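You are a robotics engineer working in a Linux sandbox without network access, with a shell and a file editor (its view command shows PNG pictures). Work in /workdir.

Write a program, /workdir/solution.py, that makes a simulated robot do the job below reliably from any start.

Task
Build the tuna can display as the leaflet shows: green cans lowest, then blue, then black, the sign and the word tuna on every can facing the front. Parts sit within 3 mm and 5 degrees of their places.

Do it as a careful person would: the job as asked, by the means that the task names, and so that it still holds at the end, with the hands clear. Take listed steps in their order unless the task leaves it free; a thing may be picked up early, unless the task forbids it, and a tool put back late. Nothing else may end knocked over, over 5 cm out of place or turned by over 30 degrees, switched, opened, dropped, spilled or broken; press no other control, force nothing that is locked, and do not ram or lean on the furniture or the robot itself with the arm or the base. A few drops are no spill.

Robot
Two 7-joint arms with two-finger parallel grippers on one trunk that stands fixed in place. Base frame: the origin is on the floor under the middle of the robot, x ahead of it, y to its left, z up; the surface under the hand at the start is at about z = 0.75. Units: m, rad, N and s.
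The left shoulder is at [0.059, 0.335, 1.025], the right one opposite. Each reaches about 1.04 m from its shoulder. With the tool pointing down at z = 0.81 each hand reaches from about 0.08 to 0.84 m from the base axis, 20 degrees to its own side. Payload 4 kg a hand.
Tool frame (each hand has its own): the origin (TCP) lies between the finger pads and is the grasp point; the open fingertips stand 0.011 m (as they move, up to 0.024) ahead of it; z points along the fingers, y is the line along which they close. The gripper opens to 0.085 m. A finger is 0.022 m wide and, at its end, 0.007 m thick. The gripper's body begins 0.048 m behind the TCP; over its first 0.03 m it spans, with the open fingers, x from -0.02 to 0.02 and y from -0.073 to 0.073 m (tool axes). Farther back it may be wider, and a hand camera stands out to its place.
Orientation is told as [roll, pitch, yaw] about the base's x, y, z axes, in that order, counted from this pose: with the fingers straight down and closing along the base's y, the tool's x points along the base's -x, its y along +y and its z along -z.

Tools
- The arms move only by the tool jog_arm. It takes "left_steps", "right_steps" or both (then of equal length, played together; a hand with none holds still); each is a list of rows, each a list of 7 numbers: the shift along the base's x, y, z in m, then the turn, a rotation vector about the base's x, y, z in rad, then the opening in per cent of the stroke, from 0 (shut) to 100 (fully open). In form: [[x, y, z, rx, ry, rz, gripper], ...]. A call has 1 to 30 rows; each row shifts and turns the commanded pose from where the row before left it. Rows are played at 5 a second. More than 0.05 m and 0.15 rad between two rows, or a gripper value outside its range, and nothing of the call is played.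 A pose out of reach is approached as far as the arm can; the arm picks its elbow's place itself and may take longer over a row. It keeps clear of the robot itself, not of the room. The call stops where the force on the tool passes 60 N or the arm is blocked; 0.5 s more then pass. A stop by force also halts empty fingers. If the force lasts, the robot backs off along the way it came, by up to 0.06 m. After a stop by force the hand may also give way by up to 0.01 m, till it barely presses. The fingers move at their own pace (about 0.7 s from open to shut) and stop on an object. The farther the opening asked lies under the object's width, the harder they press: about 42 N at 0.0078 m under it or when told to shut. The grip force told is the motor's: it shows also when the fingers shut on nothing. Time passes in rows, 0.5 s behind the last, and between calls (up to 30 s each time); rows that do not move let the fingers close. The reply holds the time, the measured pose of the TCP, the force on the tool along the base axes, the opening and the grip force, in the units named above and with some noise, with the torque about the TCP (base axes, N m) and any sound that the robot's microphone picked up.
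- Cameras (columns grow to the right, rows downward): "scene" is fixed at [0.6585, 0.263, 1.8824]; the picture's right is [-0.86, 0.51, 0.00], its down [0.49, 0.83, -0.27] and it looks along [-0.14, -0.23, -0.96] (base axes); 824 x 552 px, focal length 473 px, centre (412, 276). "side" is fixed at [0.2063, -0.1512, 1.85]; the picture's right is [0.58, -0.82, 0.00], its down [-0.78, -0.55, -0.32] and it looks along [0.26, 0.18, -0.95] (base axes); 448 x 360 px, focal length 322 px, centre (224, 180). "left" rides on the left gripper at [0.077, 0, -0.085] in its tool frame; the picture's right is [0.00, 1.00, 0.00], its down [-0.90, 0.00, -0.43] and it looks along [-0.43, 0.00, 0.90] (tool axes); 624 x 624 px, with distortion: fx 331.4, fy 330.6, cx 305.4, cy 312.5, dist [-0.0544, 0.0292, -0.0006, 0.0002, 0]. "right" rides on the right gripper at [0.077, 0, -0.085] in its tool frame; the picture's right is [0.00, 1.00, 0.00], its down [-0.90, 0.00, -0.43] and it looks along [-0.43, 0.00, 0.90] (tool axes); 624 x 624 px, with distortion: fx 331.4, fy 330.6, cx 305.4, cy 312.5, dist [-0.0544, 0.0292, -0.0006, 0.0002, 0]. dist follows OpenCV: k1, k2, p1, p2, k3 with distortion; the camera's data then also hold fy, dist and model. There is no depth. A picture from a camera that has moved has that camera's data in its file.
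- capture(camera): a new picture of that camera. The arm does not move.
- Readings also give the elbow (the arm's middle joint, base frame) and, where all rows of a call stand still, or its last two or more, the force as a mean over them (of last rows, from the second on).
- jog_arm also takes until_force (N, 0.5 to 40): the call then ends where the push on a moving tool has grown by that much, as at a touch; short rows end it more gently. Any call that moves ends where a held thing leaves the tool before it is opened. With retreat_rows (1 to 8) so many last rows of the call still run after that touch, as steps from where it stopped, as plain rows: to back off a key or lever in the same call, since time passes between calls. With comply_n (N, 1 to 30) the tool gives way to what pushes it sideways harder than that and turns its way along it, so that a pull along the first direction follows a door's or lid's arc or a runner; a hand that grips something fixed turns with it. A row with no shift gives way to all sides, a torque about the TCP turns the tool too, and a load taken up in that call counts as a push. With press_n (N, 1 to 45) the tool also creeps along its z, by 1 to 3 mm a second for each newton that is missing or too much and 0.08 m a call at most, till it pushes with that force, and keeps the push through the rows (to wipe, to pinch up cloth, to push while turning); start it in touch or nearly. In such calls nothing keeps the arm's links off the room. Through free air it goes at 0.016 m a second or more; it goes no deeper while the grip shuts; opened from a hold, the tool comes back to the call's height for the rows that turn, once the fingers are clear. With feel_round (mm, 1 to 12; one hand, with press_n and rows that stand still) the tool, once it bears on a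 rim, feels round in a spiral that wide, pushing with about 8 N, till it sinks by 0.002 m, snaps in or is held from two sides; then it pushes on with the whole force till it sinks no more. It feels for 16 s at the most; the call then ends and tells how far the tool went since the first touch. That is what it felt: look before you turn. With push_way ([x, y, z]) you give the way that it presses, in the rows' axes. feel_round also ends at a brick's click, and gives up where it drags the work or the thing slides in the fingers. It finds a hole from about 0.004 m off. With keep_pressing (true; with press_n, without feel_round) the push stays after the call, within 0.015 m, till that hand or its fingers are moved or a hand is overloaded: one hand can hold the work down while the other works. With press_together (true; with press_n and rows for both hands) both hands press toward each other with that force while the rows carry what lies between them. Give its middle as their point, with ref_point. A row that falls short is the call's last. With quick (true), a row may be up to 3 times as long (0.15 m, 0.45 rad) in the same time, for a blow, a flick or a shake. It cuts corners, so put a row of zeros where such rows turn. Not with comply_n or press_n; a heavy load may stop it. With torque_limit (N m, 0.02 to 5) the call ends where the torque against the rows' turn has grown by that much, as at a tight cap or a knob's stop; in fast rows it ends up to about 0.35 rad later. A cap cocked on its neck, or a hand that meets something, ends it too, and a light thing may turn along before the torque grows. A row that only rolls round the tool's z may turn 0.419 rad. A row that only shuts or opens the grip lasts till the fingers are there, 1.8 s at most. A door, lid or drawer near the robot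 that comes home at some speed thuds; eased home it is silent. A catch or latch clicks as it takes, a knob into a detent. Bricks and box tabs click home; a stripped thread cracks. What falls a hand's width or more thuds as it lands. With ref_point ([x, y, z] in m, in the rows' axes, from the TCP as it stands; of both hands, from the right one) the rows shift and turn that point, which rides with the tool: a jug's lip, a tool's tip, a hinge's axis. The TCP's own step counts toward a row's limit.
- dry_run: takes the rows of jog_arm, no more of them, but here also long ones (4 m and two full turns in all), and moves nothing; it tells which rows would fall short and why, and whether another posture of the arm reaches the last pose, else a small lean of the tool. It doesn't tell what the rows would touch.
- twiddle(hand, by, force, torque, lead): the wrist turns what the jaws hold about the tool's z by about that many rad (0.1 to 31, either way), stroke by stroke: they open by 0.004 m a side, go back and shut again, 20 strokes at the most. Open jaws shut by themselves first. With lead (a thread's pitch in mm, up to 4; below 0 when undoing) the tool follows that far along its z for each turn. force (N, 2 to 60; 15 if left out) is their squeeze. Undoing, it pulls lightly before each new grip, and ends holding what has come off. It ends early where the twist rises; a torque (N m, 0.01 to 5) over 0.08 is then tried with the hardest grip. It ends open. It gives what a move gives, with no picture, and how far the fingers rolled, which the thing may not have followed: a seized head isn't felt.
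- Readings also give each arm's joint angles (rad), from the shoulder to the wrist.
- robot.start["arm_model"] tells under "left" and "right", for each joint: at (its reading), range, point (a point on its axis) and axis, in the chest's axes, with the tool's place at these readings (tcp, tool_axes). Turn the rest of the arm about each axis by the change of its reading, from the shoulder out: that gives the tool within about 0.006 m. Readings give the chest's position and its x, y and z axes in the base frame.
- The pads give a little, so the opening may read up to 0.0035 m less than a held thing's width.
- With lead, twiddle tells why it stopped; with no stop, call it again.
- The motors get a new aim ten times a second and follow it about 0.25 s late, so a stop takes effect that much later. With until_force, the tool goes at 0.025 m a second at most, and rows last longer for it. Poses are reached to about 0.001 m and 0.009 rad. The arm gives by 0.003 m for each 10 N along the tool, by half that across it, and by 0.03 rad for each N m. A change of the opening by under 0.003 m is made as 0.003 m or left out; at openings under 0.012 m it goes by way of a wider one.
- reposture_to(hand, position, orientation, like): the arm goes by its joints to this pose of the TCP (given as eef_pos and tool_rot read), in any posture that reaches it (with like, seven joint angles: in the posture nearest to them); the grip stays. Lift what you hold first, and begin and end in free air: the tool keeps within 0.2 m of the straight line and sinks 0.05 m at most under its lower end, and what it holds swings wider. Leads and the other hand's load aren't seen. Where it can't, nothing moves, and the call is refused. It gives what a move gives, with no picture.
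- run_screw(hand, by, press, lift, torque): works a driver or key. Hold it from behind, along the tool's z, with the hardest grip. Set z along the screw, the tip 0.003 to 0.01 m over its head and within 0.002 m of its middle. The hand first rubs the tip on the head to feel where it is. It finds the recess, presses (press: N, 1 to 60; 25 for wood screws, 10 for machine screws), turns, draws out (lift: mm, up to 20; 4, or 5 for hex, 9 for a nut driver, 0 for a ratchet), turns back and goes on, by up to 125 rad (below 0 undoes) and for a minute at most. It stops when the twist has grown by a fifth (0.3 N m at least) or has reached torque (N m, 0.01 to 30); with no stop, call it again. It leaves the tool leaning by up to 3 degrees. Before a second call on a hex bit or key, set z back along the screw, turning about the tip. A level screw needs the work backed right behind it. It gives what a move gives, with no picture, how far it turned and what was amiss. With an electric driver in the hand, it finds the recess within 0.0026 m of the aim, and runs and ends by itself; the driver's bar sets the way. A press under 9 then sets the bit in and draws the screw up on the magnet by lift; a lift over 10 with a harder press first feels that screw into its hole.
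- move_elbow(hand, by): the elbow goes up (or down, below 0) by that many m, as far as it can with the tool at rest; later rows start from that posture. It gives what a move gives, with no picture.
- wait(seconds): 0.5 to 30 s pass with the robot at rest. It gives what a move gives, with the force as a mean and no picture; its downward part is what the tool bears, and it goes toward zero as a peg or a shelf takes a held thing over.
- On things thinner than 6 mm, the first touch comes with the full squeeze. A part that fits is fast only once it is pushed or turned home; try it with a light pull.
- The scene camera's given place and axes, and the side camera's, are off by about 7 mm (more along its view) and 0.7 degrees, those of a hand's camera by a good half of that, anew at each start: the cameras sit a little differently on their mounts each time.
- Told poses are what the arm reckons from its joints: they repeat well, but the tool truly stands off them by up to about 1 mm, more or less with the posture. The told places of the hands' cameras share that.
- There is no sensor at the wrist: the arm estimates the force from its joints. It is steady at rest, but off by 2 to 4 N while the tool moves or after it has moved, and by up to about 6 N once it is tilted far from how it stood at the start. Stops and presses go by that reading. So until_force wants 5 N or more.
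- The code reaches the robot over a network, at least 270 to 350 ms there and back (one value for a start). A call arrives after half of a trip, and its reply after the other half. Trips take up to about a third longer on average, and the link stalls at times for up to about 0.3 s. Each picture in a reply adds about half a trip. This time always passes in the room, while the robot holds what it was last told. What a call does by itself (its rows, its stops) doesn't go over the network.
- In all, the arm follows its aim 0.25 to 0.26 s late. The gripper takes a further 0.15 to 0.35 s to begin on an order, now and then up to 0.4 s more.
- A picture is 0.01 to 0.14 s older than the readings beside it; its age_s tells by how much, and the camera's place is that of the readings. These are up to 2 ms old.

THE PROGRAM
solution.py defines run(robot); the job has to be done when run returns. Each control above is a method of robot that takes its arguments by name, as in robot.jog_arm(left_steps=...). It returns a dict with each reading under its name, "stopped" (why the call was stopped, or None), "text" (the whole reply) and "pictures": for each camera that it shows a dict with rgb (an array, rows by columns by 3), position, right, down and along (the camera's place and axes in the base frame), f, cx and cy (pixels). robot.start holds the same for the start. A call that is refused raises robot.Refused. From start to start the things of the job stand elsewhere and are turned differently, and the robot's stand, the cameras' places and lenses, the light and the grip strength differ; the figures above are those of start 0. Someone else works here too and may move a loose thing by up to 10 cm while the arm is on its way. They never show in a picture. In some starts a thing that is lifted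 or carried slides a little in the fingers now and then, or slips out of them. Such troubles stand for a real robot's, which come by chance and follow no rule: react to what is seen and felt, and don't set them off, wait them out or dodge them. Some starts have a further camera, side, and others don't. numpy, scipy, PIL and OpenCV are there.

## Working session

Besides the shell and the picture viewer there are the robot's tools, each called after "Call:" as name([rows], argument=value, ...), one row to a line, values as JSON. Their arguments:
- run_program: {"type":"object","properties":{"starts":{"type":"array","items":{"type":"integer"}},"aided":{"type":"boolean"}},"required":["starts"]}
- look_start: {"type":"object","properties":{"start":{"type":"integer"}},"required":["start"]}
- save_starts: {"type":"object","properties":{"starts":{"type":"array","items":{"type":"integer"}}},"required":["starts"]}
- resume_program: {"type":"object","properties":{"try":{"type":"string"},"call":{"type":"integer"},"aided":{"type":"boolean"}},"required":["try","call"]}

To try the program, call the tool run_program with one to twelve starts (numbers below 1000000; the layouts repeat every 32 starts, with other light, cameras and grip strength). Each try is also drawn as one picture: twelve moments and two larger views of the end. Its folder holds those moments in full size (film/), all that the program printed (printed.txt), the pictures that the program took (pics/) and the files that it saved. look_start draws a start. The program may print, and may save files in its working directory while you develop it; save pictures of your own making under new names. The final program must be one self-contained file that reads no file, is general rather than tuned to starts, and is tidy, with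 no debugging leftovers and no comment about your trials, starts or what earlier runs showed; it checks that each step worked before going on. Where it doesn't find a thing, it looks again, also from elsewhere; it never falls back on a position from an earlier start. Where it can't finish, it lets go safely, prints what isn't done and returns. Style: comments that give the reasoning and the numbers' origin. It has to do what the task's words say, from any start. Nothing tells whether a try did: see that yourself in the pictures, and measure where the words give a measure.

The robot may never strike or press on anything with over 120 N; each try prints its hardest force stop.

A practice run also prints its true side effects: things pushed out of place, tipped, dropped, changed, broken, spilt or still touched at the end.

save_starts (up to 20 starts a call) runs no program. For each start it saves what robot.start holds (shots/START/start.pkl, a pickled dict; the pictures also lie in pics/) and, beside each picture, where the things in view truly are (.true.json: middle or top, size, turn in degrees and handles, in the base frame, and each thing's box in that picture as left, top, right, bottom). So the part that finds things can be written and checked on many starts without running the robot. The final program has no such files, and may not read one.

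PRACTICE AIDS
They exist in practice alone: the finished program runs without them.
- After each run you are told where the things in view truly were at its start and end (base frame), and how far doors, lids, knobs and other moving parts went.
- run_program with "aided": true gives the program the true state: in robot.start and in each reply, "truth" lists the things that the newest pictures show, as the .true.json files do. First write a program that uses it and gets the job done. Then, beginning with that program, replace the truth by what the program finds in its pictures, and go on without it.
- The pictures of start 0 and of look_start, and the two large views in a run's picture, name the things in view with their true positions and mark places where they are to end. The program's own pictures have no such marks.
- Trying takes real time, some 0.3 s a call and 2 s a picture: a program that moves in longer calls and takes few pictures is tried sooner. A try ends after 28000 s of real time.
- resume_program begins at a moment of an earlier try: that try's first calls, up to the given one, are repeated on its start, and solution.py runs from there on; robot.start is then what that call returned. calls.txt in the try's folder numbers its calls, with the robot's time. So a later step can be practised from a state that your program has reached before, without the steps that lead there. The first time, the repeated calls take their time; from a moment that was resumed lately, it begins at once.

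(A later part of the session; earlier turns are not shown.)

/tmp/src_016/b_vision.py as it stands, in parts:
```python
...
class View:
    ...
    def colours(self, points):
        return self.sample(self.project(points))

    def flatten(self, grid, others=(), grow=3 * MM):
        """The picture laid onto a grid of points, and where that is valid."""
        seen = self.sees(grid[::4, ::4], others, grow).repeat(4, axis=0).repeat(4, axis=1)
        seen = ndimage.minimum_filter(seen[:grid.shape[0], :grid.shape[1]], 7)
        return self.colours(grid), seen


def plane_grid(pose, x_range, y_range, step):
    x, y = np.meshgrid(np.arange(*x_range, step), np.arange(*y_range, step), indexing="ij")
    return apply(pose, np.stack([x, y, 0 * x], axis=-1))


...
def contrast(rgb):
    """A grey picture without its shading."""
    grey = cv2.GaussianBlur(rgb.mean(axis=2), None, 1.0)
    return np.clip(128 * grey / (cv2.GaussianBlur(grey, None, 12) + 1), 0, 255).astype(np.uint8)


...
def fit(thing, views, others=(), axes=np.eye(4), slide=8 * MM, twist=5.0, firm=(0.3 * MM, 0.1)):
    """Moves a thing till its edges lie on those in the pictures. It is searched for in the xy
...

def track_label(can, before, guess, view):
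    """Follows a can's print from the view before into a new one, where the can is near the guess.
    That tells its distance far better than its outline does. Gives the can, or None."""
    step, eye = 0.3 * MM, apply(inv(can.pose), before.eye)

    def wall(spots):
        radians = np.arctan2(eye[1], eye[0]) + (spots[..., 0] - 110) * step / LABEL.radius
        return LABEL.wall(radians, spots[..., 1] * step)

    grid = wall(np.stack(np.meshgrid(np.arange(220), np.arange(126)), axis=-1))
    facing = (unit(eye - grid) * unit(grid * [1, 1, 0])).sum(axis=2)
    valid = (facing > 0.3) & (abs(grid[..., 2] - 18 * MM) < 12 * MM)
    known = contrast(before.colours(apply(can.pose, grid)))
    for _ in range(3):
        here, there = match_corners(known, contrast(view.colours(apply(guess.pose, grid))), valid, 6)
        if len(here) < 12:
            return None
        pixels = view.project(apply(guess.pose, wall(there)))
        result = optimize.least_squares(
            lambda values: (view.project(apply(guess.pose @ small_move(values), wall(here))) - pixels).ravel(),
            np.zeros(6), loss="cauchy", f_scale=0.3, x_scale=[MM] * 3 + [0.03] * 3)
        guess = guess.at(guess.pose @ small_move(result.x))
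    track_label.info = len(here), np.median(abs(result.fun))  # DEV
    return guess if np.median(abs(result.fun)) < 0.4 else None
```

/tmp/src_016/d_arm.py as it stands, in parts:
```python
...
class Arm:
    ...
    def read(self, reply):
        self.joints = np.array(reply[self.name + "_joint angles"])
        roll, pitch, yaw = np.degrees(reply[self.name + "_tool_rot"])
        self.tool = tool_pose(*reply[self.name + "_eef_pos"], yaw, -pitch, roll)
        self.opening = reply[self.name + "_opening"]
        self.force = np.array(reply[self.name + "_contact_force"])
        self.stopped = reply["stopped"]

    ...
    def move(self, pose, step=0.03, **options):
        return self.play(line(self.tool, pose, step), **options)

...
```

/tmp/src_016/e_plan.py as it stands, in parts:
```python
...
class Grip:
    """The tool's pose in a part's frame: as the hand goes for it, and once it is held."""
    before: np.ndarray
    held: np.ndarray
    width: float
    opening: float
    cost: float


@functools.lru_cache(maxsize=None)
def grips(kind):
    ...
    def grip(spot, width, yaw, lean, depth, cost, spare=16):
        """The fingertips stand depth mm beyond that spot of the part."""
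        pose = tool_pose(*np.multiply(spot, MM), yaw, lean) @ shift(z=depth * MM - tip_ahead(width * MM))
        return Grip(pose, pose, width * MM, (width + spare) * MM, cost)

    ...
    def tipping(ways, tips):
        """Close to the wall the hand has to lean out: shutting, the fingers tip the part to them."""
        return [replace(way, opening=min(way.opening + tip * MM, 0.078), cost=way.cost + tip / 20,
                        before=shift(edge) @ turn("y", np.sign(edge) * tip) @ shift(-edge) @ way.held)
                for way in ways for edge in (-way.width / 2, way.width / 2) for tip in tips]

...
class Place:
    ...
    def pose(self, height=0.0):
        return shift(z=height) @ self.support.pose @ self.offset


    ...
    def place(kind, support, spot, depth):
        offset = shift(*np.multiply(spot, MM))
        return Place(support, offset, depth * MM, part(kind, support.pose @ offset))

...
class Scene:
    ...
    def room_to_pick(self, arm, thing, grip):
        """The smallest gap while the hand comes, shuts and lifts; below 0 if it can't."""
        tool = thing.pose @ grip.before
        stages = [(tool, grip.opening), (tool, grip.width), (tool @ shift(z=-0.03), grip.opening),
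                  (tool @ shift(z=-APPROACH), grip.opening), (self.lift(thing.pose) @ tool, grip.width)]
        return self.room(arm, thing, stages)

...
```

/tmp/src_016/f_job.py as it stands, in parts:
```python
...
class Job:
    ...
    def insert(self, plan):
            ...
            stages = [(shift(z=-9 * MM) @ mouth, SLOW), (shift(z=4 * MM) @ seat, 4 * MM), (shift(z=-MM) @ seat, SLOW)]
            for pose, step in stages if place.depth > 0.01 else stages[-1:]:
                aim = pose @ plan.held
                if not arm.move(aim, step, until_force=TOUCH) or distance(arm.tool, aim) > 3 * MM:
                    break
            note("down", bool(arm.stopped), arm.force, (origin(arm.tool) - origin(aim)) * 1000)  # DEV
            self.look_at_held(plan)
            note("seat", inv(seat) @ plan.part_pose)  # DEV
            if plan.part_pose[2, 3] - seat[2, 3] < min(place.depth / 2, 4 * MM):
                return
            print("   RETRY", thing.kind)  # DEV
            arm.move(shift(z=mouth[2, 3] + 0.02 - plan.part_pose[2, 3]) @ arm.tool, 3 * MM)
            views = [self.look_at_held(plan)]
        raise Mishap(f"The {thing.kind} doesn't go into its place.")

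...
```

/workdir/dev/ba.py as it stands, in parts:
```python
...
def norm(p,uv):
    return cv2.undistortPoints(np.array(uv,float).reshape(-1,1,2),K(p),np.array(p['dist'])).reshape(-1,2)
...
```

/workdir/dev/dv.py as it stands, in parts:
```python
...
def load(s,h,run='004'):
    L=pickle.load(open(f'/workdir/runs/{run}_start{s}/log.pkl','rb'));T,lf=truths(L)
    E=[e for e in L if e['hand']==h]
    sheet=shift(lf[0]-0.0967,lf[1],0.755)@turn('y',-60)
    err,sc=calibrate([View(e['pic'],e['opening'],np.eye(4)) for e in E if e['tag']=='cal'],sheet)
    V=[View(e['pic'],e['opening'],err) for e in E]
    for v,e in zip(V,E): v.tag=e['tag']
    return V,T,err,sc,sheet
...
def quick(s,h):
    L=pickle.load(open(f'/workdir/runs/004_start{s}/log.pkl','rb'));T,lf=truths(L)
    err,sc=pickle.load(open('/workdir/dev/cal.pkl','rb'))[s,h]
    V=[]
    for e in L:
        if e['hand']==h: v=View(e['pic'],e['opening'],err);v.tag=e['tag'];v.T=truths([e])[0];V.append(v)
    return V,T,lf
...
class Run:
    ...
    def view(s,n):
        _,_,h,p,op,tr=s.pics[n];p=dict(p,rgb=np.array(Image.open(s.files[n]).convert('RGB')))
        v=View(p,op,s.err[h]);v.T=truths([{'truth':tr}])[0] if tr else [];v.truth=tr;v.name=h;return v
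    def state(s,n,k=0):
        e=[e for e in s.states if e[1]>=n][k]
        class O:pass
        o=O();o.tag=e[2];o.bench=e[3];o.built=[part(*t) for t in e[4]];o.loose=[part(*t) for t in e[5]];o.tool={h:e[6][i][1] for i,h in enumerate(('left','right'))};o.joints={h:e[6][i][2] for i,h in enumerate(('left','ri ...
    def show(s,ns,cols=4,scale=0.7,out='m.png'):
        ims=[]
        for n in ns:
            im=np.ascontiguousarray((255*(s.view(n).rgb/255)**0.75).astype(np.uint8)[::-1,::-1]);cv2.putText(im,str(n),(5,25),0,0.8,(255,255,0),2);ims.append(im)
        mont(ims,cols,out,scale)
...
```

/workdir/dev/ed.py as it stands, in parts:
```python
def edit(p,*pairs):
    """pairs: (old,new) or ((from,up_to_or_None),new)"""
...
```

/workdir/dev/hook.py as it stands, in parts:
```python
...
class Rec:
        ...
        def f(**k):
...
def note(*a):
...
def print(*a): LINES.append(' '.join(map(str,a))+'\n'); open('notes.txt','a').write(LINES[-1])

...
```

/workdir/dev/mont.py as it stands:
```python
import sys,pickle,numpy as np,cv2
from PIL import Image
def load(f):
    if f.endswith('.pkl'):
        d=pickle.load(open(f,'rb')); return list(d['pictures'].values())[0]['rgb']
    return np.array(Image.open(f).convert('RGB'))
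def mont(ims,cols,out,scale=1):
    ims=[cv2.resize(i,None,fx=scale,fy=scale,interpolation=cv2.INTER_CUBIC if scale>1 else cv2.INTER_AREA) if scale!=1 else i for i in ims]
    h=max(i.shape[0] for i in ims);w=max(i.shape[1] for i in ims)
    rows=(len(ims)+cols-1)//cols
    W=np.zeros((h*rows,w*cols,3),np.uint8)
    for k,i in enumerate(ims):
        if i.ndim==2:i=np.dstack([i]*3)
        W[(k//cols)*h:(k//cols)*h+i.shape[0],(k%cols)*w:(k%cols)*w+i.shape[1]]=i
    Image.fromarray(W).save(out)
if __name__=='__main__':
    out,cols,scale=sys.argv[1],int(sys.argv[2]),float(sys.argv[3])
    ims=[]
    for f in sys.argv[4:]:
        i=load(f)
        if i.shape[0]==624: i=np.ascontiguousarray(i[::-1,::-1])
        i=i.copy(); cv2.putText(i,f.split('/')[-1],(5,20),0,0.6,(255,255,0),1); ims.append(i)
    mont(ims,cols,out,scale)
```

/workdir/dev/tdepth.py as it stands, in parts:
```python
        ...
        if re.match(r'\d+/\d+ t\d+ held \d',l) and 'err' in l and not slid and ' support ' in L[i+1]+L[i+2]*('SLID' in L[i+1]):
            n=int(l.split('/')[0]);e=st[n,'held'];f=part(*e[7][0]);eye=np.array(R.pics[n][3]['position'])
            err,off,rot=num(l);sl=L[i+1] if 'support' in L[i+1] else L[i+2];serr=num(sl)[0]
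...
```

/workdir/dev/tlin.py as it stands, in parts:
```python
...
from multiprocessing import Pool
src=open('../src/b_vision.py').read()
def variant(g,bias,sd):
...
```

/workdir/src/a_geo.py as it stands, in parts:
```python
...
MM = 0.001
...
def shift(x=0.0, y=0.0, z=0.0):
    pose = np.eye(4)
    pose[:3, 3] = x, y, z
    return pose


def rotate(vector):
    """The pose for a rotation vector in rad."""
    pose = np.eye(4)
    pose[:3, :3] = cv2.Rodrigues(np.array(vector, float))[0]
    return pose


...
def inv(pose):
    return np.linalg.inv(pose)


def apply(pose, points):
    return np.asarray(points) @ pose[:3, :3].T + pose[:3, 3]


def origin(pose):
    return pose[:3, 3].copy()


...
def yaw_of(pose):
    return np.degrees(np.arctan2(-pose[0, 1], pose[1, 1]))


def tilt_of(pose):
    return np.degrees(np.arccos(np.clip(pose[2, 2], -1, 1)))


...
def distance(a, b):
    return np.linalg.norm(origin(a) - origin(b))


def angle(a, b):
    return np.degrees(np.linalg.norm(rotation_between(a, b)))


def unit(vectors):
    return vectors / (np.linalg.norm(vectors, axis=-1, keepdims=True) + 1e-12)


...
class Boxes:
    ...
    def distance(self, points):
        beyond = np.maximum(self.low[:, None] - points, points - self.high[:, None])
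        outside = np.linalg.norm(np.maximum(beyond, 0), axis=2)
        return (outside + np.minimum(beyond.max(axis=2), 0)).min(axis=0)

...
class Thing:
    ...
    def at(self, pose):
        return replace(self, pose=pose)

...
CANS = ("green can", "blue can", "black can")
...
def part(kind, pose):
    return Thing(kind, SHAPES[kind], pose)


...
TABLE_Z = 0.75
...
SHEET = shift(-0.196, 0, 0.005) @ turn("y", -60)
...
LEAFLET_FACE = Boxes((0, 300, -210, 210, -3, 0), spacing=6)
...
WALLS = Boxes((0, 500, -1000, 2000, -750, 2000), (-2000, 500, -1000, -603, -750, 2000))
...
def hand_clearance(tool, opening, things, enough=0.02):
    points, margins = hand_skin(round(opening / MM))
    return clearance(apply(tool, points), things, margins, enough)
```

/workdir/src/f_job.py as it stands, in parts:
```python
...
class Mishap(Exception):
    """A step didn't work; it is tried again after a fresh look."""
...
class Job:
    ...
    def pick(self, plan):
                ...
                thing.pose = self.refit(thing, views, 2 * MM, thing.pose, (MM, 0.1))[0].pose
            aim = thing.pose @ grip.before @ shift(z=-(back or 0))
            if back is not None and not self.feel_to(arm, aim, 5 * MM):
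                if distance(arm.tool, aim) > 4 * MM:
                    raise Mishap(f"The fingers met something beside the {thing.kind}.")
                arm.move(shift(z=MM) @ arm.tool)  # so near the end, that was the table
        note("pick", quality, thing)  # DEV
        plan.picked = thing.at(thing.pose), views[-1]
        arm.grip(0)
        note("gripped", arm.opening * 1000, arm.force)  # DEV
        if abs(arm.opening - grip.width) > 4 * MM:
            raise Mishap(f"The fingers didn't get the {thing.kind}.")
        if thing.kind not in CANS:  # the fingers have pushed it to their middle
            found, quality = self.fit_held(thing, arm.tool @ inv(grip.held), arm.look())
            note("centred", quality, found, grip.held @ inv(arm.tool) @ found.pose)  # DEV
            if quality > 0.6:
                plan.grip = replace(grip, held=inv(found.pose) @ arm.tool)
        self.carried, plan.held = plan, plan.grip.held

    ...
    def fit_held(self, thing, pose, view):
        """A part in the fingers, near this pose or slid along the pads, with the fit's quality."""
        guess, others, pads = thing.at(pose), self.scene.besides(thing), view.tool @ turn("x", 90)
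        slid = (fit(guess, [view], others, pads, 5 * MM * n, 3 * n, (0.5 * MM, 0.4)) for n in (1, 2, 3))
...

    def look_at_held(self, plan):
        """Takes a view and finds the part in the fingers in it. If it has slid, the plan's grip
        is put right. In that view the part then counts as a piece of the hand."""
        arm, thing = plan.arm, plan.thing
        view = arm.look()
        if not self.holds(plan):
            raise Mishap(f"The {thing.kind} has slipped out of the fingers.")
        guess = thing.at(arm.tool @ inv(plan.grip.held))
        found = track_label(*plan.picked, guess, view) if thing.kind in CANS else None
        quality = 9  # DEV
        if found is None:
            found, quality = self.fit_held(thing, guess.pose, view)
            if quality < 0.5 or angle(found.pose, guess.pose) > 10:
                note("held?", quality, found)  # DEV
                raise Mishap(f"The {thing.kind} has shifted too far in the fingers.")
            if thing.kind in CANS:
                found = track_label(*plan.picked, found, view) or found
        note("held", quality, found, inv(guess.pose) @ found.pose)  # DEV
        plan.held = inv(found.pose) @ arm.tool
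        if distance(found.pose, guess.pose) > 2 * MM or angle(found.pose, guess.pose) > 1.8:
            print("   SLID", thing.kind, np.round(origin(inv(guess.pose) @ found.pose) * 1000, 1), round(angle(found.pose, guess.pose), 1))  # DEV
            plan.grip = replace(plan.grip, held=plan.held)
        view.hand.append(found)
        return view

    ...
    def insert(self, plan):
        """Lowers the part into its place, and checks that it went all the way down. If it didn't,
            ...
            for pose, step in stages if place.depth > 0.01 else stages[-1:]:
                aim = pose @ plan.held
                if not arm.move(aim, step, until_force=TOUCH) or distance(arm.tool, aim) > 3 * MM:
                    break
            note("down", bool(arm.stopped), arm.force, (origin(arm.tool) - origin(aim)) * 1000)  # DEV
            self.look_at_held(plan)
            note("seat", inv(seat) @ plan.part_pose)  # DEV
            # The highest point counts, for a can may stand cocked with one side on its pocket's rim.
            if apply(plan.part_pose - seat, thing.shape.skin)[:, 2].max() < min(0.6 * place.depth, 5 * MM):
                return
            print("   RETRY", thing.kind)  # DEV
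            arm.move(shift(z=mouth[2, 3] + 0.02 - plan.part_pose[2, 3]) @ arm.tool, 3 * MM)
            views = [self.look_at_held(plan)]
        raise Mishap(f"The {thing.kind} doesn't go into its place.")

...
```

```bash
cd /workdir/dev; cat > /tmp/e.py <<'E'
import sys; sys.path.insert(0,'/workdir/dev')
from ed import edit
edit('src/b_vision.py',
('def track_label(can, before, guess, view):','def track_label(can, before, guess, view, others):'),
('''    known = contrast(before.colours(apply(can.pose, grid)))
''','''    valid &= view.flatten(apply(guess.pose, grid), others, MM)[1]
    known = contrast(before.colours(apply(can.pose, grid)))
'''))
edit('src/f_job.py',
('min(0.6 * place.depth, 5 * MM)','min(place.depth / 2, 4 * MM)'))
E
python3 /tmp/e.py; cat > ttrack.py <<'E'
import sys,re
from dv import *
rows=[]
num=lambda s:[np.array(list(map(float,x.split()))) for x in re.findall(r'\[([-\d. ]+)\]',s)]
for d in sorted(glob.glob('/workdir/runs/019*')):
    R=Run(d.split('/')[-1]);L=[l for l in open(d+'/notes.txt')]
    st={(e[1],e[2]):e for e in R.states};serr=np.zeros(3)
    for i,l in enumerate(L):
        if re.match(r'\d+/\d+ t\d+ pick .* can',l):
            n=int(l.split('/')[0]);can=part(*st[n,'pick'][7][0]);bv=R.view(int(l.split()[0].split('/')[1]))
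        if re.match(r'\d+/\d+ t\d+ held \d.* can',l) and 'err' in l:
            n=int(l.split('/')[0]);e=st[n,'held'];f=part(*e[7][0]);v=R.view(n)
            err,off,rot=num(l);sl=[x for x in L[i+1:i+3] if ' support ' in x]
            if sl: serr=num(sl[0])[0]
            g=f.at(f.pose@inv(shift(*off*MM)@rotate(np.radians(rot))))
            K=[part(*t) for t in e[4]]
            t=track_label(can,bv,g,v,K);h=unit((f.middle-v.eye)*[1,1,0])
            old=(err-serr)@h;new=t and (err-serr+(t.middle-f.middle)*1000)@h
            rows.append((l.split()[3]=='9',old,np.nan if t is None else new))
            if t is None or abs(new)>1.3 or l.split()[3]!='9': print(d[-2:],n,l.split()[3],round(old,1),t and (round(float(new),1),track_label.info[0],round(float(track_label.info[1]),2)),end=' | ')
A=np.array(rows,float);print('\n',len(A),'old',A[:,0].sum(),A[:,1].std(),'new',(~np.isnan(A[:,2])).sum(),np.nanstd(A[:,2]))
E
OMP_NUM_THREADS=1 python3 ttrack.py
```

```text
37 565 0.80 0.1 None | 38 555 0.75 0.3 None | 40 220 9 1.4 (1.4, 22, 0.05) | 43 289 9 -1.7 (-1.7, 38, 0.11) | 44 589 0.83 -1.0 None | 44 592 0.82 -1.0 None | 44 595 0.88 -1.5 None | 44 601 0.82 -0.8 None | 44 604 0.85 -0.5 None | 44 607 0.85 -1.3 None | 44 613 0.84 -1.1 None | 44 616 0.85 -1.5 None | 44 619 0.83 -1.5 None | 44 622 0.80 0.6 None | 44 760 0.79 -0.9 None | 44 763 0.82 0.5 None | 45 444 9 2.1 (2.1, 32, 0.14) | 45 447 0.77 -0.6 None | 45 450 0.78 -1.1 None | 45 453 0.75 -0.2 None | 45 456 0.78 -0.7 None | 45 462 0.78 -0.1 None | 45 465 0.76 -0.8 None | 45 468 0.79 -0.7 None | 45 471 0.82 -1.0 None | 45 477 0.80 -0.5 None | 45 480 0.81 -0.1 None | 45 483 0.81 -1.6 None | 45 637 0.80 -0.5 None | 45 640 0.78 -0.8 None | 47 609 9 3.4 (3.4, 13, 0.11) | 
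 308 old 281.0 0.6096123951140707 new 281 0.5509022020129622
```

```bash
cd /workdir/dev; cat > /tmp/e.py <<'E'
import sys; sys.path.insert(0,'/workdir/dev')
from ed import edit
edit('src/b_vision.py',
('def track_label(can, before, guess, view, others):','def track_label(can, before, guess, view):'),
('''    valid &= view.flatten(apply(guess.pose, grid), others, MM)[1]
''',''))
edit('src/f_job.py',
(('        found = track_label(*plan.picked, guess, view) if','        view.hand.append(found)'),
'''        found = tracked = thing.kind in CANS and track_label(*plan.picked, guess, view)
        quality = 9  # DEV
        if not tracked:
            found, quality = self.fit_held(thing, guess.pose, view)
            if quality < 0.5 or angle(found.pose, guess.pose) > 10:
                note("held?", quality, found)  # DEV
                raise Mishap(f"The {thing.kind} has shifted too far in the fingers.")
            if thing.kind in CANS:  # its outline tells its distance only to 2 mm
                tracked, sight = track_label(*plan.picked, found, view), unit(found.middle - view.eye)
                doubt = np.clip((guess.middle - found.middle) @ sight, -2 * MM, 2 * MM)
                found = tracked or found.at(shift(*sight * doubt / 2) @ found.pose)
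        note("held", quality, found, inv(guess.pose) @ found.pose)  # DEV
        plan.held = inv(found.pose) @ arm.tool
        if distance(found.pose, guess.pose) > 2 * MM or angle(found.pose, guess.pose) > 1.8: print("   SLID", thing.kind, np.round(origin(inv(guess.pose) @ found.pose) * 1000, 1), round(angle(found.pose, guess.pose), 1))  # DEV
        if tracked or distance(found.pose, guess.pose) > 2 * MM or angle(found.pose, guess.pose) > 1.8:
            plan.grip = replace(plan.grip, held=plan.held)
'''))
E
python3 /tmp/e.py; sed -n '/def look_at_held/,/def find_support/p' ../src/f_job.py | tail -12; cd ..; awk '/PLAN sign/{c++} c>=1' runs/019_start45/notes.txt | head -70 | cut -c1-140 | cut -d' ' -f1,3- | grep -v review
```

```text
                tracked, sight = track_label(*plan.picked, found, view), unit(found.middle - view.eye)
                doubt = np.clip((guess.middle - found.middle) @ sight, -2 * MM, 2 * MM)
                found = tracked or found.at(shift(*sight * doubt / 2) @ found.pose)
        note("held", quality, found, inv(guess.pose) @ found.pose)  # DEV
        plan.held = inv(found.pose) @ arm.tool
        if distance(found.pose, guess.pose) > 2 * MM or angle(found.pose, guess.pose) > 1.8: print("   SLID", thing.kind, np.round(origin(inv(guess.pose) @ found.pose) * 1000, 1), round(angle(found.pose, guess.pose), 1))  # DEV
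        if tracked or distance(found.pose, guess.pose) > 2 * MM or angle(found.pose, guess.pose) > 1.8:
            plan.grip = replace(plan.grip, held=plan.held)
        view.hand.append(found)
        return view

    def find_support(self, support, views, held=None, slide=4 * MM):
660/658 PLAN sign right post 90.00 25.00 24.00
671/671 pick 0.85 sign err[-0.3 1.1 -0.1] 0.1d
672/671 gripped 32.50 [-5.3 -0.2 9.6]
The didn't get the sign.
678/671 no route right False [806.7 -400.9 910.0][-81.3 127.6 23.3]
706/704 survey sign err[0.4 1.0 -0.0] 0.0d
706/704 PLAN sign right bench 0.00 64.99 0
716/716 pick 0.84 sign err[0.1 0.7 0.0] -0.0d
717/716 gripped 0.00 [-3.9 -0.1 1.2]
719/719 centred 0.85 sign err[0.3 0.6 0.1] -0.0d [0.8 0.8 -0.4][-0.1 -0.0 0.1]
721/719 dragged [-0.7 -1.1 8.4] None [-199.7 0.4 0.0][0.0 0.0 0.0]
725/719 PLAN sign right bench 45.00 90.00 50.00
730/730 pick? 0.04 0.25 sign err[-3.8 -1.3 -0.0] -5.8d
The isn't as it was.
734/730 no route right False [617.4 -398.5 910.0][-81.3 127.6 23.3]
762/760 survey sign err[0.6 1.1 0.0] 179.8d
762/760 PLAN sign right bench 45.00 90.00 50.00
772/772 pick 0.73 sign err[0.8 0.9 -0.1] 179.8d
773/772 gripped 50.00 [0.9 1.8 0.7]
775/775 centred 0.66 sign err[0.3 0.9 -0.1] 179.6d [-0.3 -0.3 0.1][-0.2 -0.0 -0.0]
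781/781 held 0.80 sign err[0.2 0.7 -0.5] -177.1d [0.6 1.0 -0.3][0.1 -0.0 -0.1]
788/781 PLAN sign right bench 90.00 35.00 24.00
798/798 pick 0.85 sign err[0.3 0.8 -0.0] -46.6d
799/798 gripped 24.50 [-0.8 -0.2 2.9]
801/801 centred 0.25 sign err[-16.1 -14.8 0.6] -134.0d [-0.2 -0.1 0.8][0.4 -0.1 -0.5]
806/806 held? 0.43 sign err[-1.1 1.4 20.3] -179.5d tilt177
The has shifted too far in the fingers.
811 stopped in row 16 [-1.9, 0.4, 2.6] 0.585
812 stopped in row 4  [-3.0, -0.5, 0.2] 0.585
817/806 no route right False [626.0 -365.7 910.0][-81.3 127.6 23.3]
845/843 survey sign err[0.2 0.3 -0.1] -0.3d
845/843 PLAN sign right bench -90.00 122.00 24.00
856/856 pick 0.90 sign err[0.0 0.1 -0.2] -0.2d
857/856 gripped 27.60 [0.2 -0.8 1.0]
859/859 centred 0.92 sign err[0.0 0.4 0.1] -0.3d [-0.4 0.2 0.1][0.0 0.0 -0.1]
864/864 held 0.93 sign err[0.3 0.7 -0.4] 35.4d [0.8 -0.8 0.8][0.1 -0.0 -0.1]
871/864 PLAN sign right bench -90.00 45.00 24.00
882/882 pick 0.60 sign err[0.1 1.0 -0.3] 78.2d
883/882 gripped 24.10 [0.0 0.9 -0.1]
885/885 centred 0.79 sign err[0.0 1.1 -0.3] 85.0d [-0.2 -0.4 -11.2][-0.2 0.6 -0.1]
891/891 held 0.77 sign err[0.3 0.9 -0.4] -0.1d [0.4 0.6 -0.7][-0.2 -0.1 0.0]
897/891 PLAN sign right post 90.00 25.00 24.00
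908/908 pick 0.92 sign err[-0.5 0.1 -0.0] -0.0d
909/908 gripped 24.10 [-0.1 0.4 -0.8]
911/911 centred 0.84 sign err[-0.8 0.5 0.2] 0.2d [-0.2 0.3 -0.3][-0.2 -0.1 -0.0]
914/911 joints differ [0.47 0.84 0.40 0.85 -0.72 1.38 -1.79] [0.33 0.83 0.03 0.84 -0.44 1.31 -1.90]
916/916 held 0.83 sign err[-0.2 0.7 -0.2] -0.1d [-0.0 0.1 0.6][0.1 -0.1 -0.0]
920/920 held 0.84 sign err[-0.3 0.5 -0.3] -0.0d [-0.1 -0.2 0.1][0.0 -0.1 0.0]
924/924 held 0.85 sign err[-0.7 0.1 0.1] -0.1d [-0.3 -0.0 0.1][0.0 -0.1 0.0]
926/924 post 0.95 post err[-1.2 0.1 0.4] 0.2d [-0.5 -0.3 0.5][-0.0 -0.8 0.0]
926/924 miss [0.6 -0.1 21.2][-0.1 -0.2 -0.2]
929/929 held 0.84 sign err[-0.1 0.9 -0.4] -0.0d [-0.2 0.1 0.4][0.1 0.1 0.0]
929/929 miss [0.1 -0.2 0.2][-0.0 0.0 -0.2]
932/929 down False [-2.1 0.6 0.4] [0.4 -0.1 0.8]
934/934 held 0.87 sign err[0.0 1.0 0.2] 0.0d [0.1 -0.0 0.4][0.0 -0.0 -0.1]
934/934 seat [0.6 -0.1 -0.3][0.1 -0.1 -0.1]
953/953 support 0.77 base err[-0.0 -0.4 0.2] -0.4d [0.9 -1.0 0.3][-0.1 -0.0 0.5]
The is built.
```

```bash
cd /workdir/dev; cat > /tmp/a.py <<'E'
import sys; sys.path.insert(0,'/workdir/dev')
from dv import *
R=Run('019_start45')
ns=[n for n in R.pics if 665<=n<=690]
for n in ns[:6]+[716,719,730,798,801,806]:
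    v=R.view(n);print(n,(origin(v.tool)*1000).round(),round(yaw_of(v.tool)),round(tilt_of(v.tool)),[(t['centre'],t['yaw'],t['tilt']) for t in v.truth if 'sign' in t['name']])
st=R.state(671);print(st.bench[:3,3]);W=Thing('walls',WALLS,st.bench)
v=R.view(671)
for op in (.048,.04,.0325,.024): print(op,hand_clearance(v.tool,op,[W],.02))
R.show([668,671,716,730,798,806],6,0.5)
E
OMP_NUM_THREADS=1 python3 /tmp/a.py; sed -n '/^WALLS\|^BENCH/,+2p' ../src/a_geo.py; sed -n '/^CAMERA_MOUNT/,$p' ../src/a_geo.py
```

```text
665 [ 807. -335.  856.] 88 142 [([0.867, -0.302, 0.775], -92.0, 0)]
668 [ 825. -319.  824.] 88 142 [([0.867, -0.302, 0.775], -92.0, 0)]
671 [ 844. -303.  791.] 88 142 [([0.867, -0.302, 0.775], -92.0, 0)]
683 [ 751. -335.  911.] 22 148 [([0.852, -0.3, 0.762], -89.0, 90)]
688 [ 751. -262.  907.] -22 148 [([0.852, -0.3, 0.762], -89.0, 90)]
716 [ 850. -300.  800.] 0 155 [([0.852, -0.3, 0.762], -89.0, 90)]
719 [ 850. -300.  800.] 0 155 [([0.852, -0.3, 0.762], -89.0, 90)]
730 [ 654. -348.  844.] 91 150 [([0.655, -0.304, 0.762], -79.0, 90)]
798 [ 651. -297.  819.] -140 125 [([0.677, -0.29, 0.815], -110.0, 90)]
801 [ 651. -297.  820.] -140 125 [([0.679, -0.273, 0.815], 130.0, 90)]
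806 [ 676. -293.  815.] 70 145 [([0.679, -0.289, 0.779], 69.0, 177)]
[0.92 0.01 0.75]
0.048 0.02
0.04 0.02
0.0325 0.02
0.024 0.02
BENCH = Boxes((-415, 0, -603, 583, -25, 0), spacing=12)
SHEET = shift(-0.196, 0, 0.005) @ turn("y", -60)
SHEET_WIDTH, SHEET_HEIGHT = 0.42, 0.30
WALLS = Boxes((0, 500, -1000, 2000, -750, 2000), (-2000, 500, -1000, -603, -750, 2000))


CAMERA_MOUNT = shift(0.0767, 0, -0.0843) @ turn("z", 90) @ turn("x", -25.5)
CAMERA_CASE = Thing("hand", Boxes((-13, 13, -13, 13, -27, 0)), CAMERA_MOUNT)
FULL_OPENING = 0.085


@functools.lru_cache(maxsize=None)
def hand_skin(opening_mm):
    """Points on the hand, and a margin for each: 1 mm at the fingertips, 15 mm at the wrist."""
    points = np.concatenate([piece.skin for piece in hand_pieces(opening_mm) + [CAMERA_CASE]])
    return points, MM + 0.04 * (tip_ahead(opening_mm * MM) - points[:, 2])


def hand_clearance(tool, opening, things, enough=0.02):
    points, margins = hand_skin(round(opening / MM))
    return clearance(apply(tool, points), things, margins, enough)
```

View /workdir/dev/m.png

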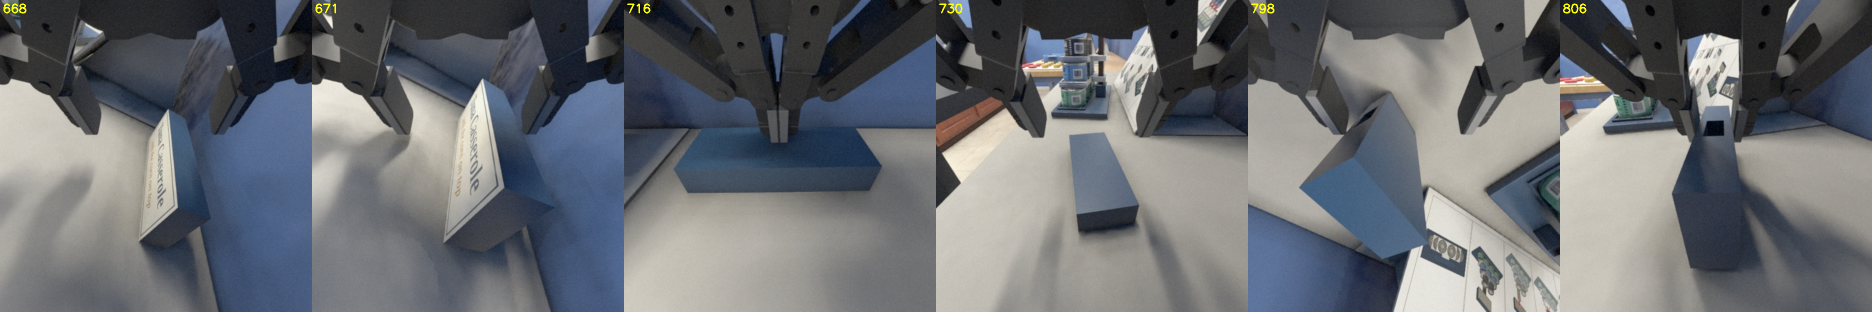

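```bash
cd /workdir/dev; cat > /tmp/a.py <<'E'
import sys,re; sys.path.insert(0,'/workdir/dev')
from dv import *
for d in sorted(glob.glob('/workdir/runs/01[0-9]*')):
    if not os.path.exists(d+'/notes.txt'): continue
    try: R=Run(d.split('/')[-1])
    except Exception: continue
    L=open(d+'/notes.txt').read().split('\n')
    for e in R.states:
        if e[2]=='pick' and e[7][0][0]=='sign' and tilt_of(e[7][0][1])<5:
            h=R.pics[max(n for n in R.pics if n<=e[1])][2];T=e[6][h=='right'][1]
            tip=np.degrees(np.arcsin(T[2,1]))
            g=[l for l in L if l.startswith(f'{e[1]+1}/') and 'gripped' in l];c=[l for l in L if l.startswith(f'{e[1]+3}/') and 'centred' in l]
            if abs(tip)>5: print(d[-11:],'wall',round((e[3][0,3]-e[7][0][1][0,3])*1000),'yaw',round(yaw_of(e[7][0][1])),'tip',round(tip),g[0].split('gripped')[1],c and c[0].split('d ')[-1])
import json
for s in range(16):
    for f in glob.glob(f'/workdir/shots/{s}/pics/*scene.true.json')+glob.glob(f'/workdir/shots/{s}/*scene.true.json'):
        J=json.load(open(f));J=J if isinstance(J,list) else J.get('things',J)
        lf=[t for t in J if t['name']=='leaflet'][0];sg=[t for t in J if 'sign' in t['name']]
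        print(s,sg and (round((lf['centre'][0]+.1-sg[0]['centre'][0])*1000),sg[0]['yaw']),end=' | ')
E
OMP_NUM_THREADS=1 python3 /tmp/a.py; sed -n '/^def tip_ahead/,/^CAMERA_MOUNT/p' ../src/a_geo.py
```

```text
/011_start0 wall 46 yaw 5 tip -30  24.40 [-1.8 2.1 9.7] []
/012_start1 wall 41 yaw -172 tip 30  24.00 [0.3 1.6 2.9] []
/012_start2 wall 43 yaw 5 tip -30  24.00 [0.3 0.2 2.9] []
/012_start3 wall 51 yaw -8 tip -30  24.00 [0.7 0.6 4.3] []
/012_start6 wall 51 yaw -2 tip -20  24.00 [0.6 -0.8 2.7] []
/012_start8 wall 39 yaw 177 tip -30  24.40 [-1.4 -1.2 7.2] []
013_start10 wall 42 yaw 3 tip -30  24.10 [-1.7 -0.1 1.2] []
013_start10 wall 254 yaw 1 tip -11  24.40 [-2.5 -0.8 1.2] []
013_start10 wall 254 yaw 1 tip -11  24.40 [-1.2 -1.0 1.0] []
013_start12 wall 47 yaw 3 tip -30  24.10 [-0.3 -1.3 3.7] []
013_start13 wall 49 yaw -2 tip -30  24.40 [1.5 0.1 3.5] []
013_start14 wall 46 yaw 0 tip -30  24.10 [-1.9 -0.6 8.9] []
013_start15 wall 36 yaw -5 tip -30  23.90 [1.7 1.3 2.1] []
013_start39 wall 44 yaw 1 tip -30  24.00 [-1.9 0.0 8.5] []
013_start39 wall 267 yaw 5 tip 11  24.00 [-4.2 -0.4 1.3] []
013_start39 wall 266 yaw 4 tip 10  24.40 [-3.1 0.4 0.9] []
014_start10 wall 42 yaw 3 tip -30  24.10 [0.6 -1.0 4.0] tilt30 [0.3 1.7 -1.3][-0.2 -0.2 -0.0]
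014_start37 wall 32 yaw 1 tip -30  24.10 [1.1 2.6 7.7] tilt31 [1.1 -2.5 -0.6][0.2 -0.1 0.2]
014_start39 wall 44 yaw 1 tip -30  24.00 [0.5 0.4 7.2] tilt31 [1.2 2.0 -0.6][-1.2 -0.1 -1.8]
/014_start9 wall 51 yaw -5 tip 20  23.90 [1.2 0.4 0.7] tilt20 [-0.6 1.2 0.4][-0.1 0.0 -0.5]
/015_start9 wall 51 yaw -5 tip 20  23.90 [-0.2 1.0 2.7] tilt20 [-0.1 0.8 -0.6][-0.1 -0.0 -0.2]
/016_start2 wall 44 yaw 5 tip -20  24.00 [0.4 -1.0 0.1] tilt20 [-0.7 1.1 1.5][0.2 0.1 -0.2]
016_start36 wall 31 yaw -179 tip -30  24.00 [1.2 -0.5 4.8] tilt31 [0.4 -0.3 -5.1][-0.3 0.0 -0.4]
016_start37 wall 33 yaw 1 tip -30  24.10 [3.5 2.5 3.9] tilt31 [-0.5 0.8 -0.7][0.1 0.2 -0.8]
/016_start9 wall 51 yaw -5 tip 20  23.90 [-0.1 -0.2 3.2] tilt20 [0.0 -0.3 -0.9][-0.2 -0.0 0.4]
/016_start9 wall 47 yaw -8 tip 20  23.90 [-0.3 1.8 0.4] tilt20 [-0.1 1.4 0.3][-0.0 0.0 -0.2]
/016_start9 wall 47 yaw -3 tip -20  23.90 [-0.2 0.9 1.4] tilt20 [-0.5 1.2 0.8][-0.1 -0.2 -0.7]
/016_start9 wall 200 yaw -115 tip 10  23.90 [1.2 0.3 3.3] tilt9 [-0.2 1.1 -0.6][-0.1 -0.4 0.6]
/017_start2 wall 44 yaw 5 tip -20  24.00 [1.1 0.2 2.9] tilt20 [-1.2 1.1 -0.3][0.5 -0.1 0.5]
017_start33 wall 42 yaw 8 tip -30  24.00 [1.8 -0.4 5.9] tilt30 [-0.5 1.7 -6.3][0.5 -0.0 0.1]
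019_start37 wall 32 yaw 1 tip -30  24.10 [2.0 1.9 1.8] tilt30 [-0.4 2.2 -0.4][0.0 -0.2 -0.4]
019_start38 wall 52 yaw -2 tip -20  24.00 [-1.4 -0.7 2.5] tilt20 [-0.7 1.2 -0.4][0.1 0.1 0.2]
019_start40 wall 39 yaw -3 tip -30  24.00 [-1.5 -0.7 3.9] tilt30 [-0.1 3.3 -4.9][0.5 0.3 0.2]
019_start41 wall 51 yaw -5 tip 20  23.90 [0.6 0.6 -0.9] tilt20 [0.1 1.2 -0.2][-0.1 0.0 -0.1]
019_start43 wall 45 yaw 4 tip -30  24.10 [0.0 3.3 5.1] tilt31 [-0.0 1.4 -1.4][-0.4 -0.4 0.1]
019_start44 wall 47 yaw 3 tip -30  24.40 [0.0 -1.2 -1.2] tilt30 [-0.1 0.1 0.9][0.2 -0.4 0.6]
019_start45 wall 50 yaw -2 tip -30  32.50 [-5.3 -0.2 9.6] []
019_start46 wall 47 yaw 0 tip -30  24.00 [-0.9 -2.0 3.3] tilt31 [-0.1 2.8 -4.6][-0.4 -0.1 -0.3]
019_start47 wall 36 yaw -5 tip -30  24.00 [-3.2 -1.9 2.6] tilt30 [-0.4 2.5 -1.0][-0.1 0.2 0.1]
0 (46, -85.0) | 1 (41, -82.0) | 2 (43, -85.0) | def tip_ahead(opening):
    """How far the fingertips stand ahead of the TCP. They swing on links 57 mm long, which
    gives the 11 mm (open) to 24 mm (shut) of the gripper's description."""
    return np.sqrt(0.0572 ** 2 - (opening / 2 - 0.005) ** 2) - 0.0322


@functools.lru_cache(maxsize=None)
def hand_pieces(opening_mm):
    """The hand in its tool frame, in mm, as measured in pictures from the other hand."""
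    pad, tip = opening_mm / 2, tip_ahead(opening_mm * MM) / MM

    def link(y0, z0, y1, z1, half_width):
        pose = shift(0, y0 * MM, z0 * MM) @ turn("x", np.degrees(np.arctan2(z1 - z0, y1 - y0)))
        return Boxes((-half_width, half_width, 0, np.hypot(y1 - y0, z1 - z0), -6, 6)), pose

    finger = [(Boxes((-11, 11, pad, pad + 7, tip - 38, tip),
                     (-9, 9, pad + 7, pad + 12, tip - 42, tip - 5),
                     (-14, 14, pad + 5, pad + 28, tip - 53, tip - 40)), np.eye(4)),
              link(pad + 9, tip - 40, 13, -75, 20),
              link(pad + 24, tip - 41, 59, tip - 98, 14)]
    pieces = [(shape, turn("z", side) @ pose) for side in (0, 180) for shape, pose in finger]
    body = Boxes((-16, 16, -22, 22, -60, -47),       # palm
                 (-18, 18, -55, 55, -100, -60),
                 (-56, -30, -18, 18, -118, -80),     # box opposite the camera
                 (35, 72, -46, 46, -166, -134))      # housing at the wrist
    pieces += [(body, np.eye(4)), (Cylinder(39, -240, -98), np.eye(4)),
               (Cylinder(52, -355, -240), np.eye(4))]
    return [Thing("hand", shape, pose) for shape, pose in pieces]


# The hand camera in the tool frame, as described; its case is a 26 mm cube behind the lens.
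CAMERA_MOUNT = shift(0.0767, 0, -0.0843) @ turn("z", 90) @ turn("x", -25.5)Traceback (most recent call last):
  File "/tmp/a.py", line 18, in <module>
    lf=[t for t in J if t['name']=='leaflet'][0];sg=[t for t in J if 'sign' in t['name']]
       ~~~~~~~~~~~~~~~~~~~~~~~~~~~~~~~~~~~~~~^^^
IndexError: list index out of range
```

```bash
cd /workdir; cp solution.py /tmp/sol_dev_019.py; cat > solution.py <<'E'
import numpy as np
from scipy.spatial.transform import Rotation
def run(robot):
    r=robot.jog_arm(right_steps=[[0,0,0,0,0,0,0]]*2);print(r['t'],r['right_opening'],r['right_contact_force'])
    z=Rotation.from_euler('xyz',r['right_tool_rot']).apply([0,0,0.002])
    r=robot.jog_arm(right_steps=[[*z.tolist(),0,0,0,0]]*3);print(r['t'],r['right_opening'],r['right_contact_force'])
    r=robot.jog_arm(right_steps=[[0,0,0,0,0,0,0]]*2);print(r['t'],r['right_opening'],r['right_contact_force'])
    raise RuntimeError('only a test')
E
```

```text
(no output)
```

Call:
resume_program(try="019_start45", call=671, aided=true)

```text
start 45: the program crashed; ended at 1319 s after 3 calls; force stops 0; side effects: display sign is still touched; picture: runs/020_start45/film.png
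truly, at the start (base frame, m): display base middle [0.633, 0.005, 0.772], turned -95.0 degrees; display post middle [0.789, -0.43, 0.756], turned -111.0 degrees; small sweet corn can middle [0.576, 0.199, 0.769], turned 177.0 degrees; small sweet corn can middle [0.573, 0.278, 0.769], turned -99.0 degrees; small sweet corn can middle [0.665, 0.204, 0.769], turned -132.0 degrees; small sweet corn can middle [0.654, 0.315, 0.769], turned -94.0 degrees; long shelf middle [0.817, 0.409, 0.755], turned -75.0 degrees; small spring water can middle [0.578, -0.188, 0.769], turned -133.0 degrees; small spring water can middle [0.594, -0.285, 0.769], turned -94.0 degrees; small spring water can middle [0.576, -0.373, 0.769], turned -46.0 degrees; short shelf middle [0.791, -0.308, 0.755], turned -90.0 degrees; small hot pepper can middle [0.667, -0.193, 0.769], turned -58.0 degrees; small hot pepper can middle [0.678, -0.298, 0.769], turned 77.0 degrees; display sign middle [0.867, -0.302, 0.775], turned -92.0 degrees
truly, at the end (base frame, m): display base middle [0.633, 0.005, 0.772], turned -95.0 degrees; display post middle [0.667, 0.002, 0.846], turned 84.0 degrees; small sweet corn can middle [0.612, -0.023, 0.783], turned -96.0 degrees; small sweet corn can middle [0.606, -0.083, 0.783], turned -95.0 degrees; small sweet corn can middle [0.618, 0.038, 0.783], turned -95.0 degrees; small sweet corn can middle [0.624, 0.097, 0.783], turned -95.0 degrees; long shelf middle [0.633, 0.007, 0.807], turned -96.0 degrees; small spring water can middle [0.615, 0.008, 0.828], turned -96.0 degrees; small spring water can middle [0.608, -0.052, 0.828], turned -95.0 degrees; small spring water can middle [0.622, 0.068, 0.828], turned -97.0 degrees; short shelf middle [0.632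, 0.005, 0.852], turned -96.0 degrees; small hot pepper can middle [0.611, -0.023, 0.873], turned -96.0 degrees; small hot pepper can middle [0.618, 0.038, 0.873], turned -96.0 degrees; display sign middle [0.851, -0.301, 0.782], turned -92.0 degrees; leaflet middle [0.816, 0.01, 0.883], turned -90.0 degrees
1316.1 0.0241 [-1.3, -1.4, 3.1]
1317.5 0.0241 [-2.2, 0.0, 0.0]
1318.8 0.0241 [-2.1, 1.2, -0.1]
Traceback (most recent call last):
  File "solution.py", line 8, in run
    raise RuntimeError('only a test')
RuntimeError: only a test
```

```bash
cd /workdir/dev; cat > /tmp/e.py <<'E'
import sys; sys.path.insert(0,'/workdir/dev')
from ed import edit
edit('src/e_plan.py',
('''    opening: float
    cost: float
''','''    opening: float
    cost: float
    tips: bool = False  # the fingers tip the part over its edge as they shut
'''),
('cost=way.cost + tip / 20,\n','cost=way.cost + tip / 20, tips=True,\n'),
('''        tool = thing.pose @ grip.before
        stages =''','''        if grip.tips and (tilt_of(thing.pose) > 20 or thing.pose[2, 3] > TABLE_Z + 0.03):
            return -1.0
        tool = thing.pose @ grip.before
        stages ='''))
edit('src/f_job.py',
('''        arm.grip(0)
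        note("gripped"''','''        arm.grip(0)
        if grip.tips and arm.opening > grip.width + 2 * MM:  # it may be wedged against the table
            arm.move(arm.tool @ shift(z=-6 * MM), 2 * MM)
            arm.grip(0)
        note("gripped"'''))
E
python3 /tmp/e.py; cd ..; grep -h -B9 "RETRY black" runs/019_start37/notes.txt runs/019_start38/notes.txt | cut -c1-120 | cut -d' ' -f1,3-; grep -h "PLAN black" runs/019_start3[78]/notes.txt
```

```text
553/553 support 0.72 short shelf err[0.1 0.7 0.1] 0.4d [0.0 1.2 -0.4][-0.0 -0.0 -0.0]
553/553 miss [0.5 -0.1 22.6][0.2 -0.2 0.5]
556/556 held 9 black can err[-0.1 -0.8 -0.9] -0.6d [0.0 0.1 0.2][-0.0 -0.1 0.4]
556/556 support 0.76 short shelf err[0.2 0.5 -0.1] 0.4d [0.1 -0.1 -0.6][-0.0 -0.0 0.0]
556/556 miss [-0.3 -0.4 0.7][-0.2 0.1 0.0]
557 stopped in row 6  [1.7, -0.4, 1.7] 1.223
557/556 down True [1.7 -0.4 1.7] [0.0 0.3 4.8]
559/559 held 9 black can err[0.3 -0.1 -0.6] -0.5d [0.2 0.2 0.3][0.0 -0.0 0.4]
559/559 seat [0.3 0.3 3.9][0.1 -0.0 0.1]
  RETRY black can
--
558/558 support 0.79 short shelf err[-0.2 -0.4 0.1] 0.4d [0.1 -0.0 0.1][-0.0 -0.0 -0.0]
558/558 miss [0.6 0.7 -0.2][0.3 0.0 0.1]
561/561 held 9 black can err[-0.5 -0.9 -0.6] -0.5d [-0.1 0.1 -0.2][0.0 -0.1 0.1]
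561/561 support 0.80 short shelf err[-0.3 -0.4 0.2] 0.4d [-0.1 0.1 0.2][-0.0 -0.0 0.0]
561/561 miss [-0.1 -0.4 -0.3][-0.2 0.0 0.1]
562 stopped in row 6  [-0.1, 0.9, -0.8] 1.15
562/561 down True [-0.1 0.9 -0.8] [-1.0 -0.7 4.3]
564/564 held 9 black can err[0.1 0.2 0.4] -0.5d [0.4 0.5 0.1][0.2 0.0 0.1]
564/564 seat [-0.5 -0.2 3.7][-0.1 0.1 0.0]
  RETRY black can
509/507 t1012 PLAN black can right short shelf 60.00 18.00 53.00
537/532 t1066 PLAN black can right short shelf -60.00 18.00 53.00
511/508 t1010 PLAN black can right short shelf 60.00 18.00 53.00
539/534 t1065 PLAN black can right short shelf -60.00 18.00 53.00
```

```bash
cd /workdir/dev; cat > /tmp/a.py <<'E'
import sys; sys.path.insert(0,'/workdir/dev')
from dv import *
acc=0;w=0
step=.25*MM
for name in ('019_start44',):
    R=Run(name);st=R.state(300)
    sheet=st.bench@SHEET
    ns=sorted(R.pics,key=lambda n:np.linalg.norm(np.array(R.pics[n][3]['position'])-apply(sheet,[.08,0,0])))
    ns=[n for n in ns if n<60]
    face=replace(st.leaflet,shape=LEAFLET_FACE);V=[R.view(n) for n in ns]
    sheet=fit(face,V,slide=.04,twist=3)[0].pose
    grid=plane_grid(sheet,(0,.3),(-.21,.21),step)
    for v in V:
        c,s=v.flatten(grid,grow=5*MM);d=np.linalg.norm(grid-v.eye,axis=2);ww=(s*(abs(unit(grid-v.eye)@sheet[:3,2])/d/4)**6)[...,None]
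        acc=acc+c*ww/np.median(c[s])*170 if s.any() else acc;w=w+ww
im=np.clip(acc/(w+1e-9),0,255).astype(np.uint8)[::-1,::-1]
Image.fromarray(im).save('m.png');print(im.shape)
E
OMP_NUM_THREADS=1 python3 /tmp/a.py
```

```text
(1200, 1680, 3)
```

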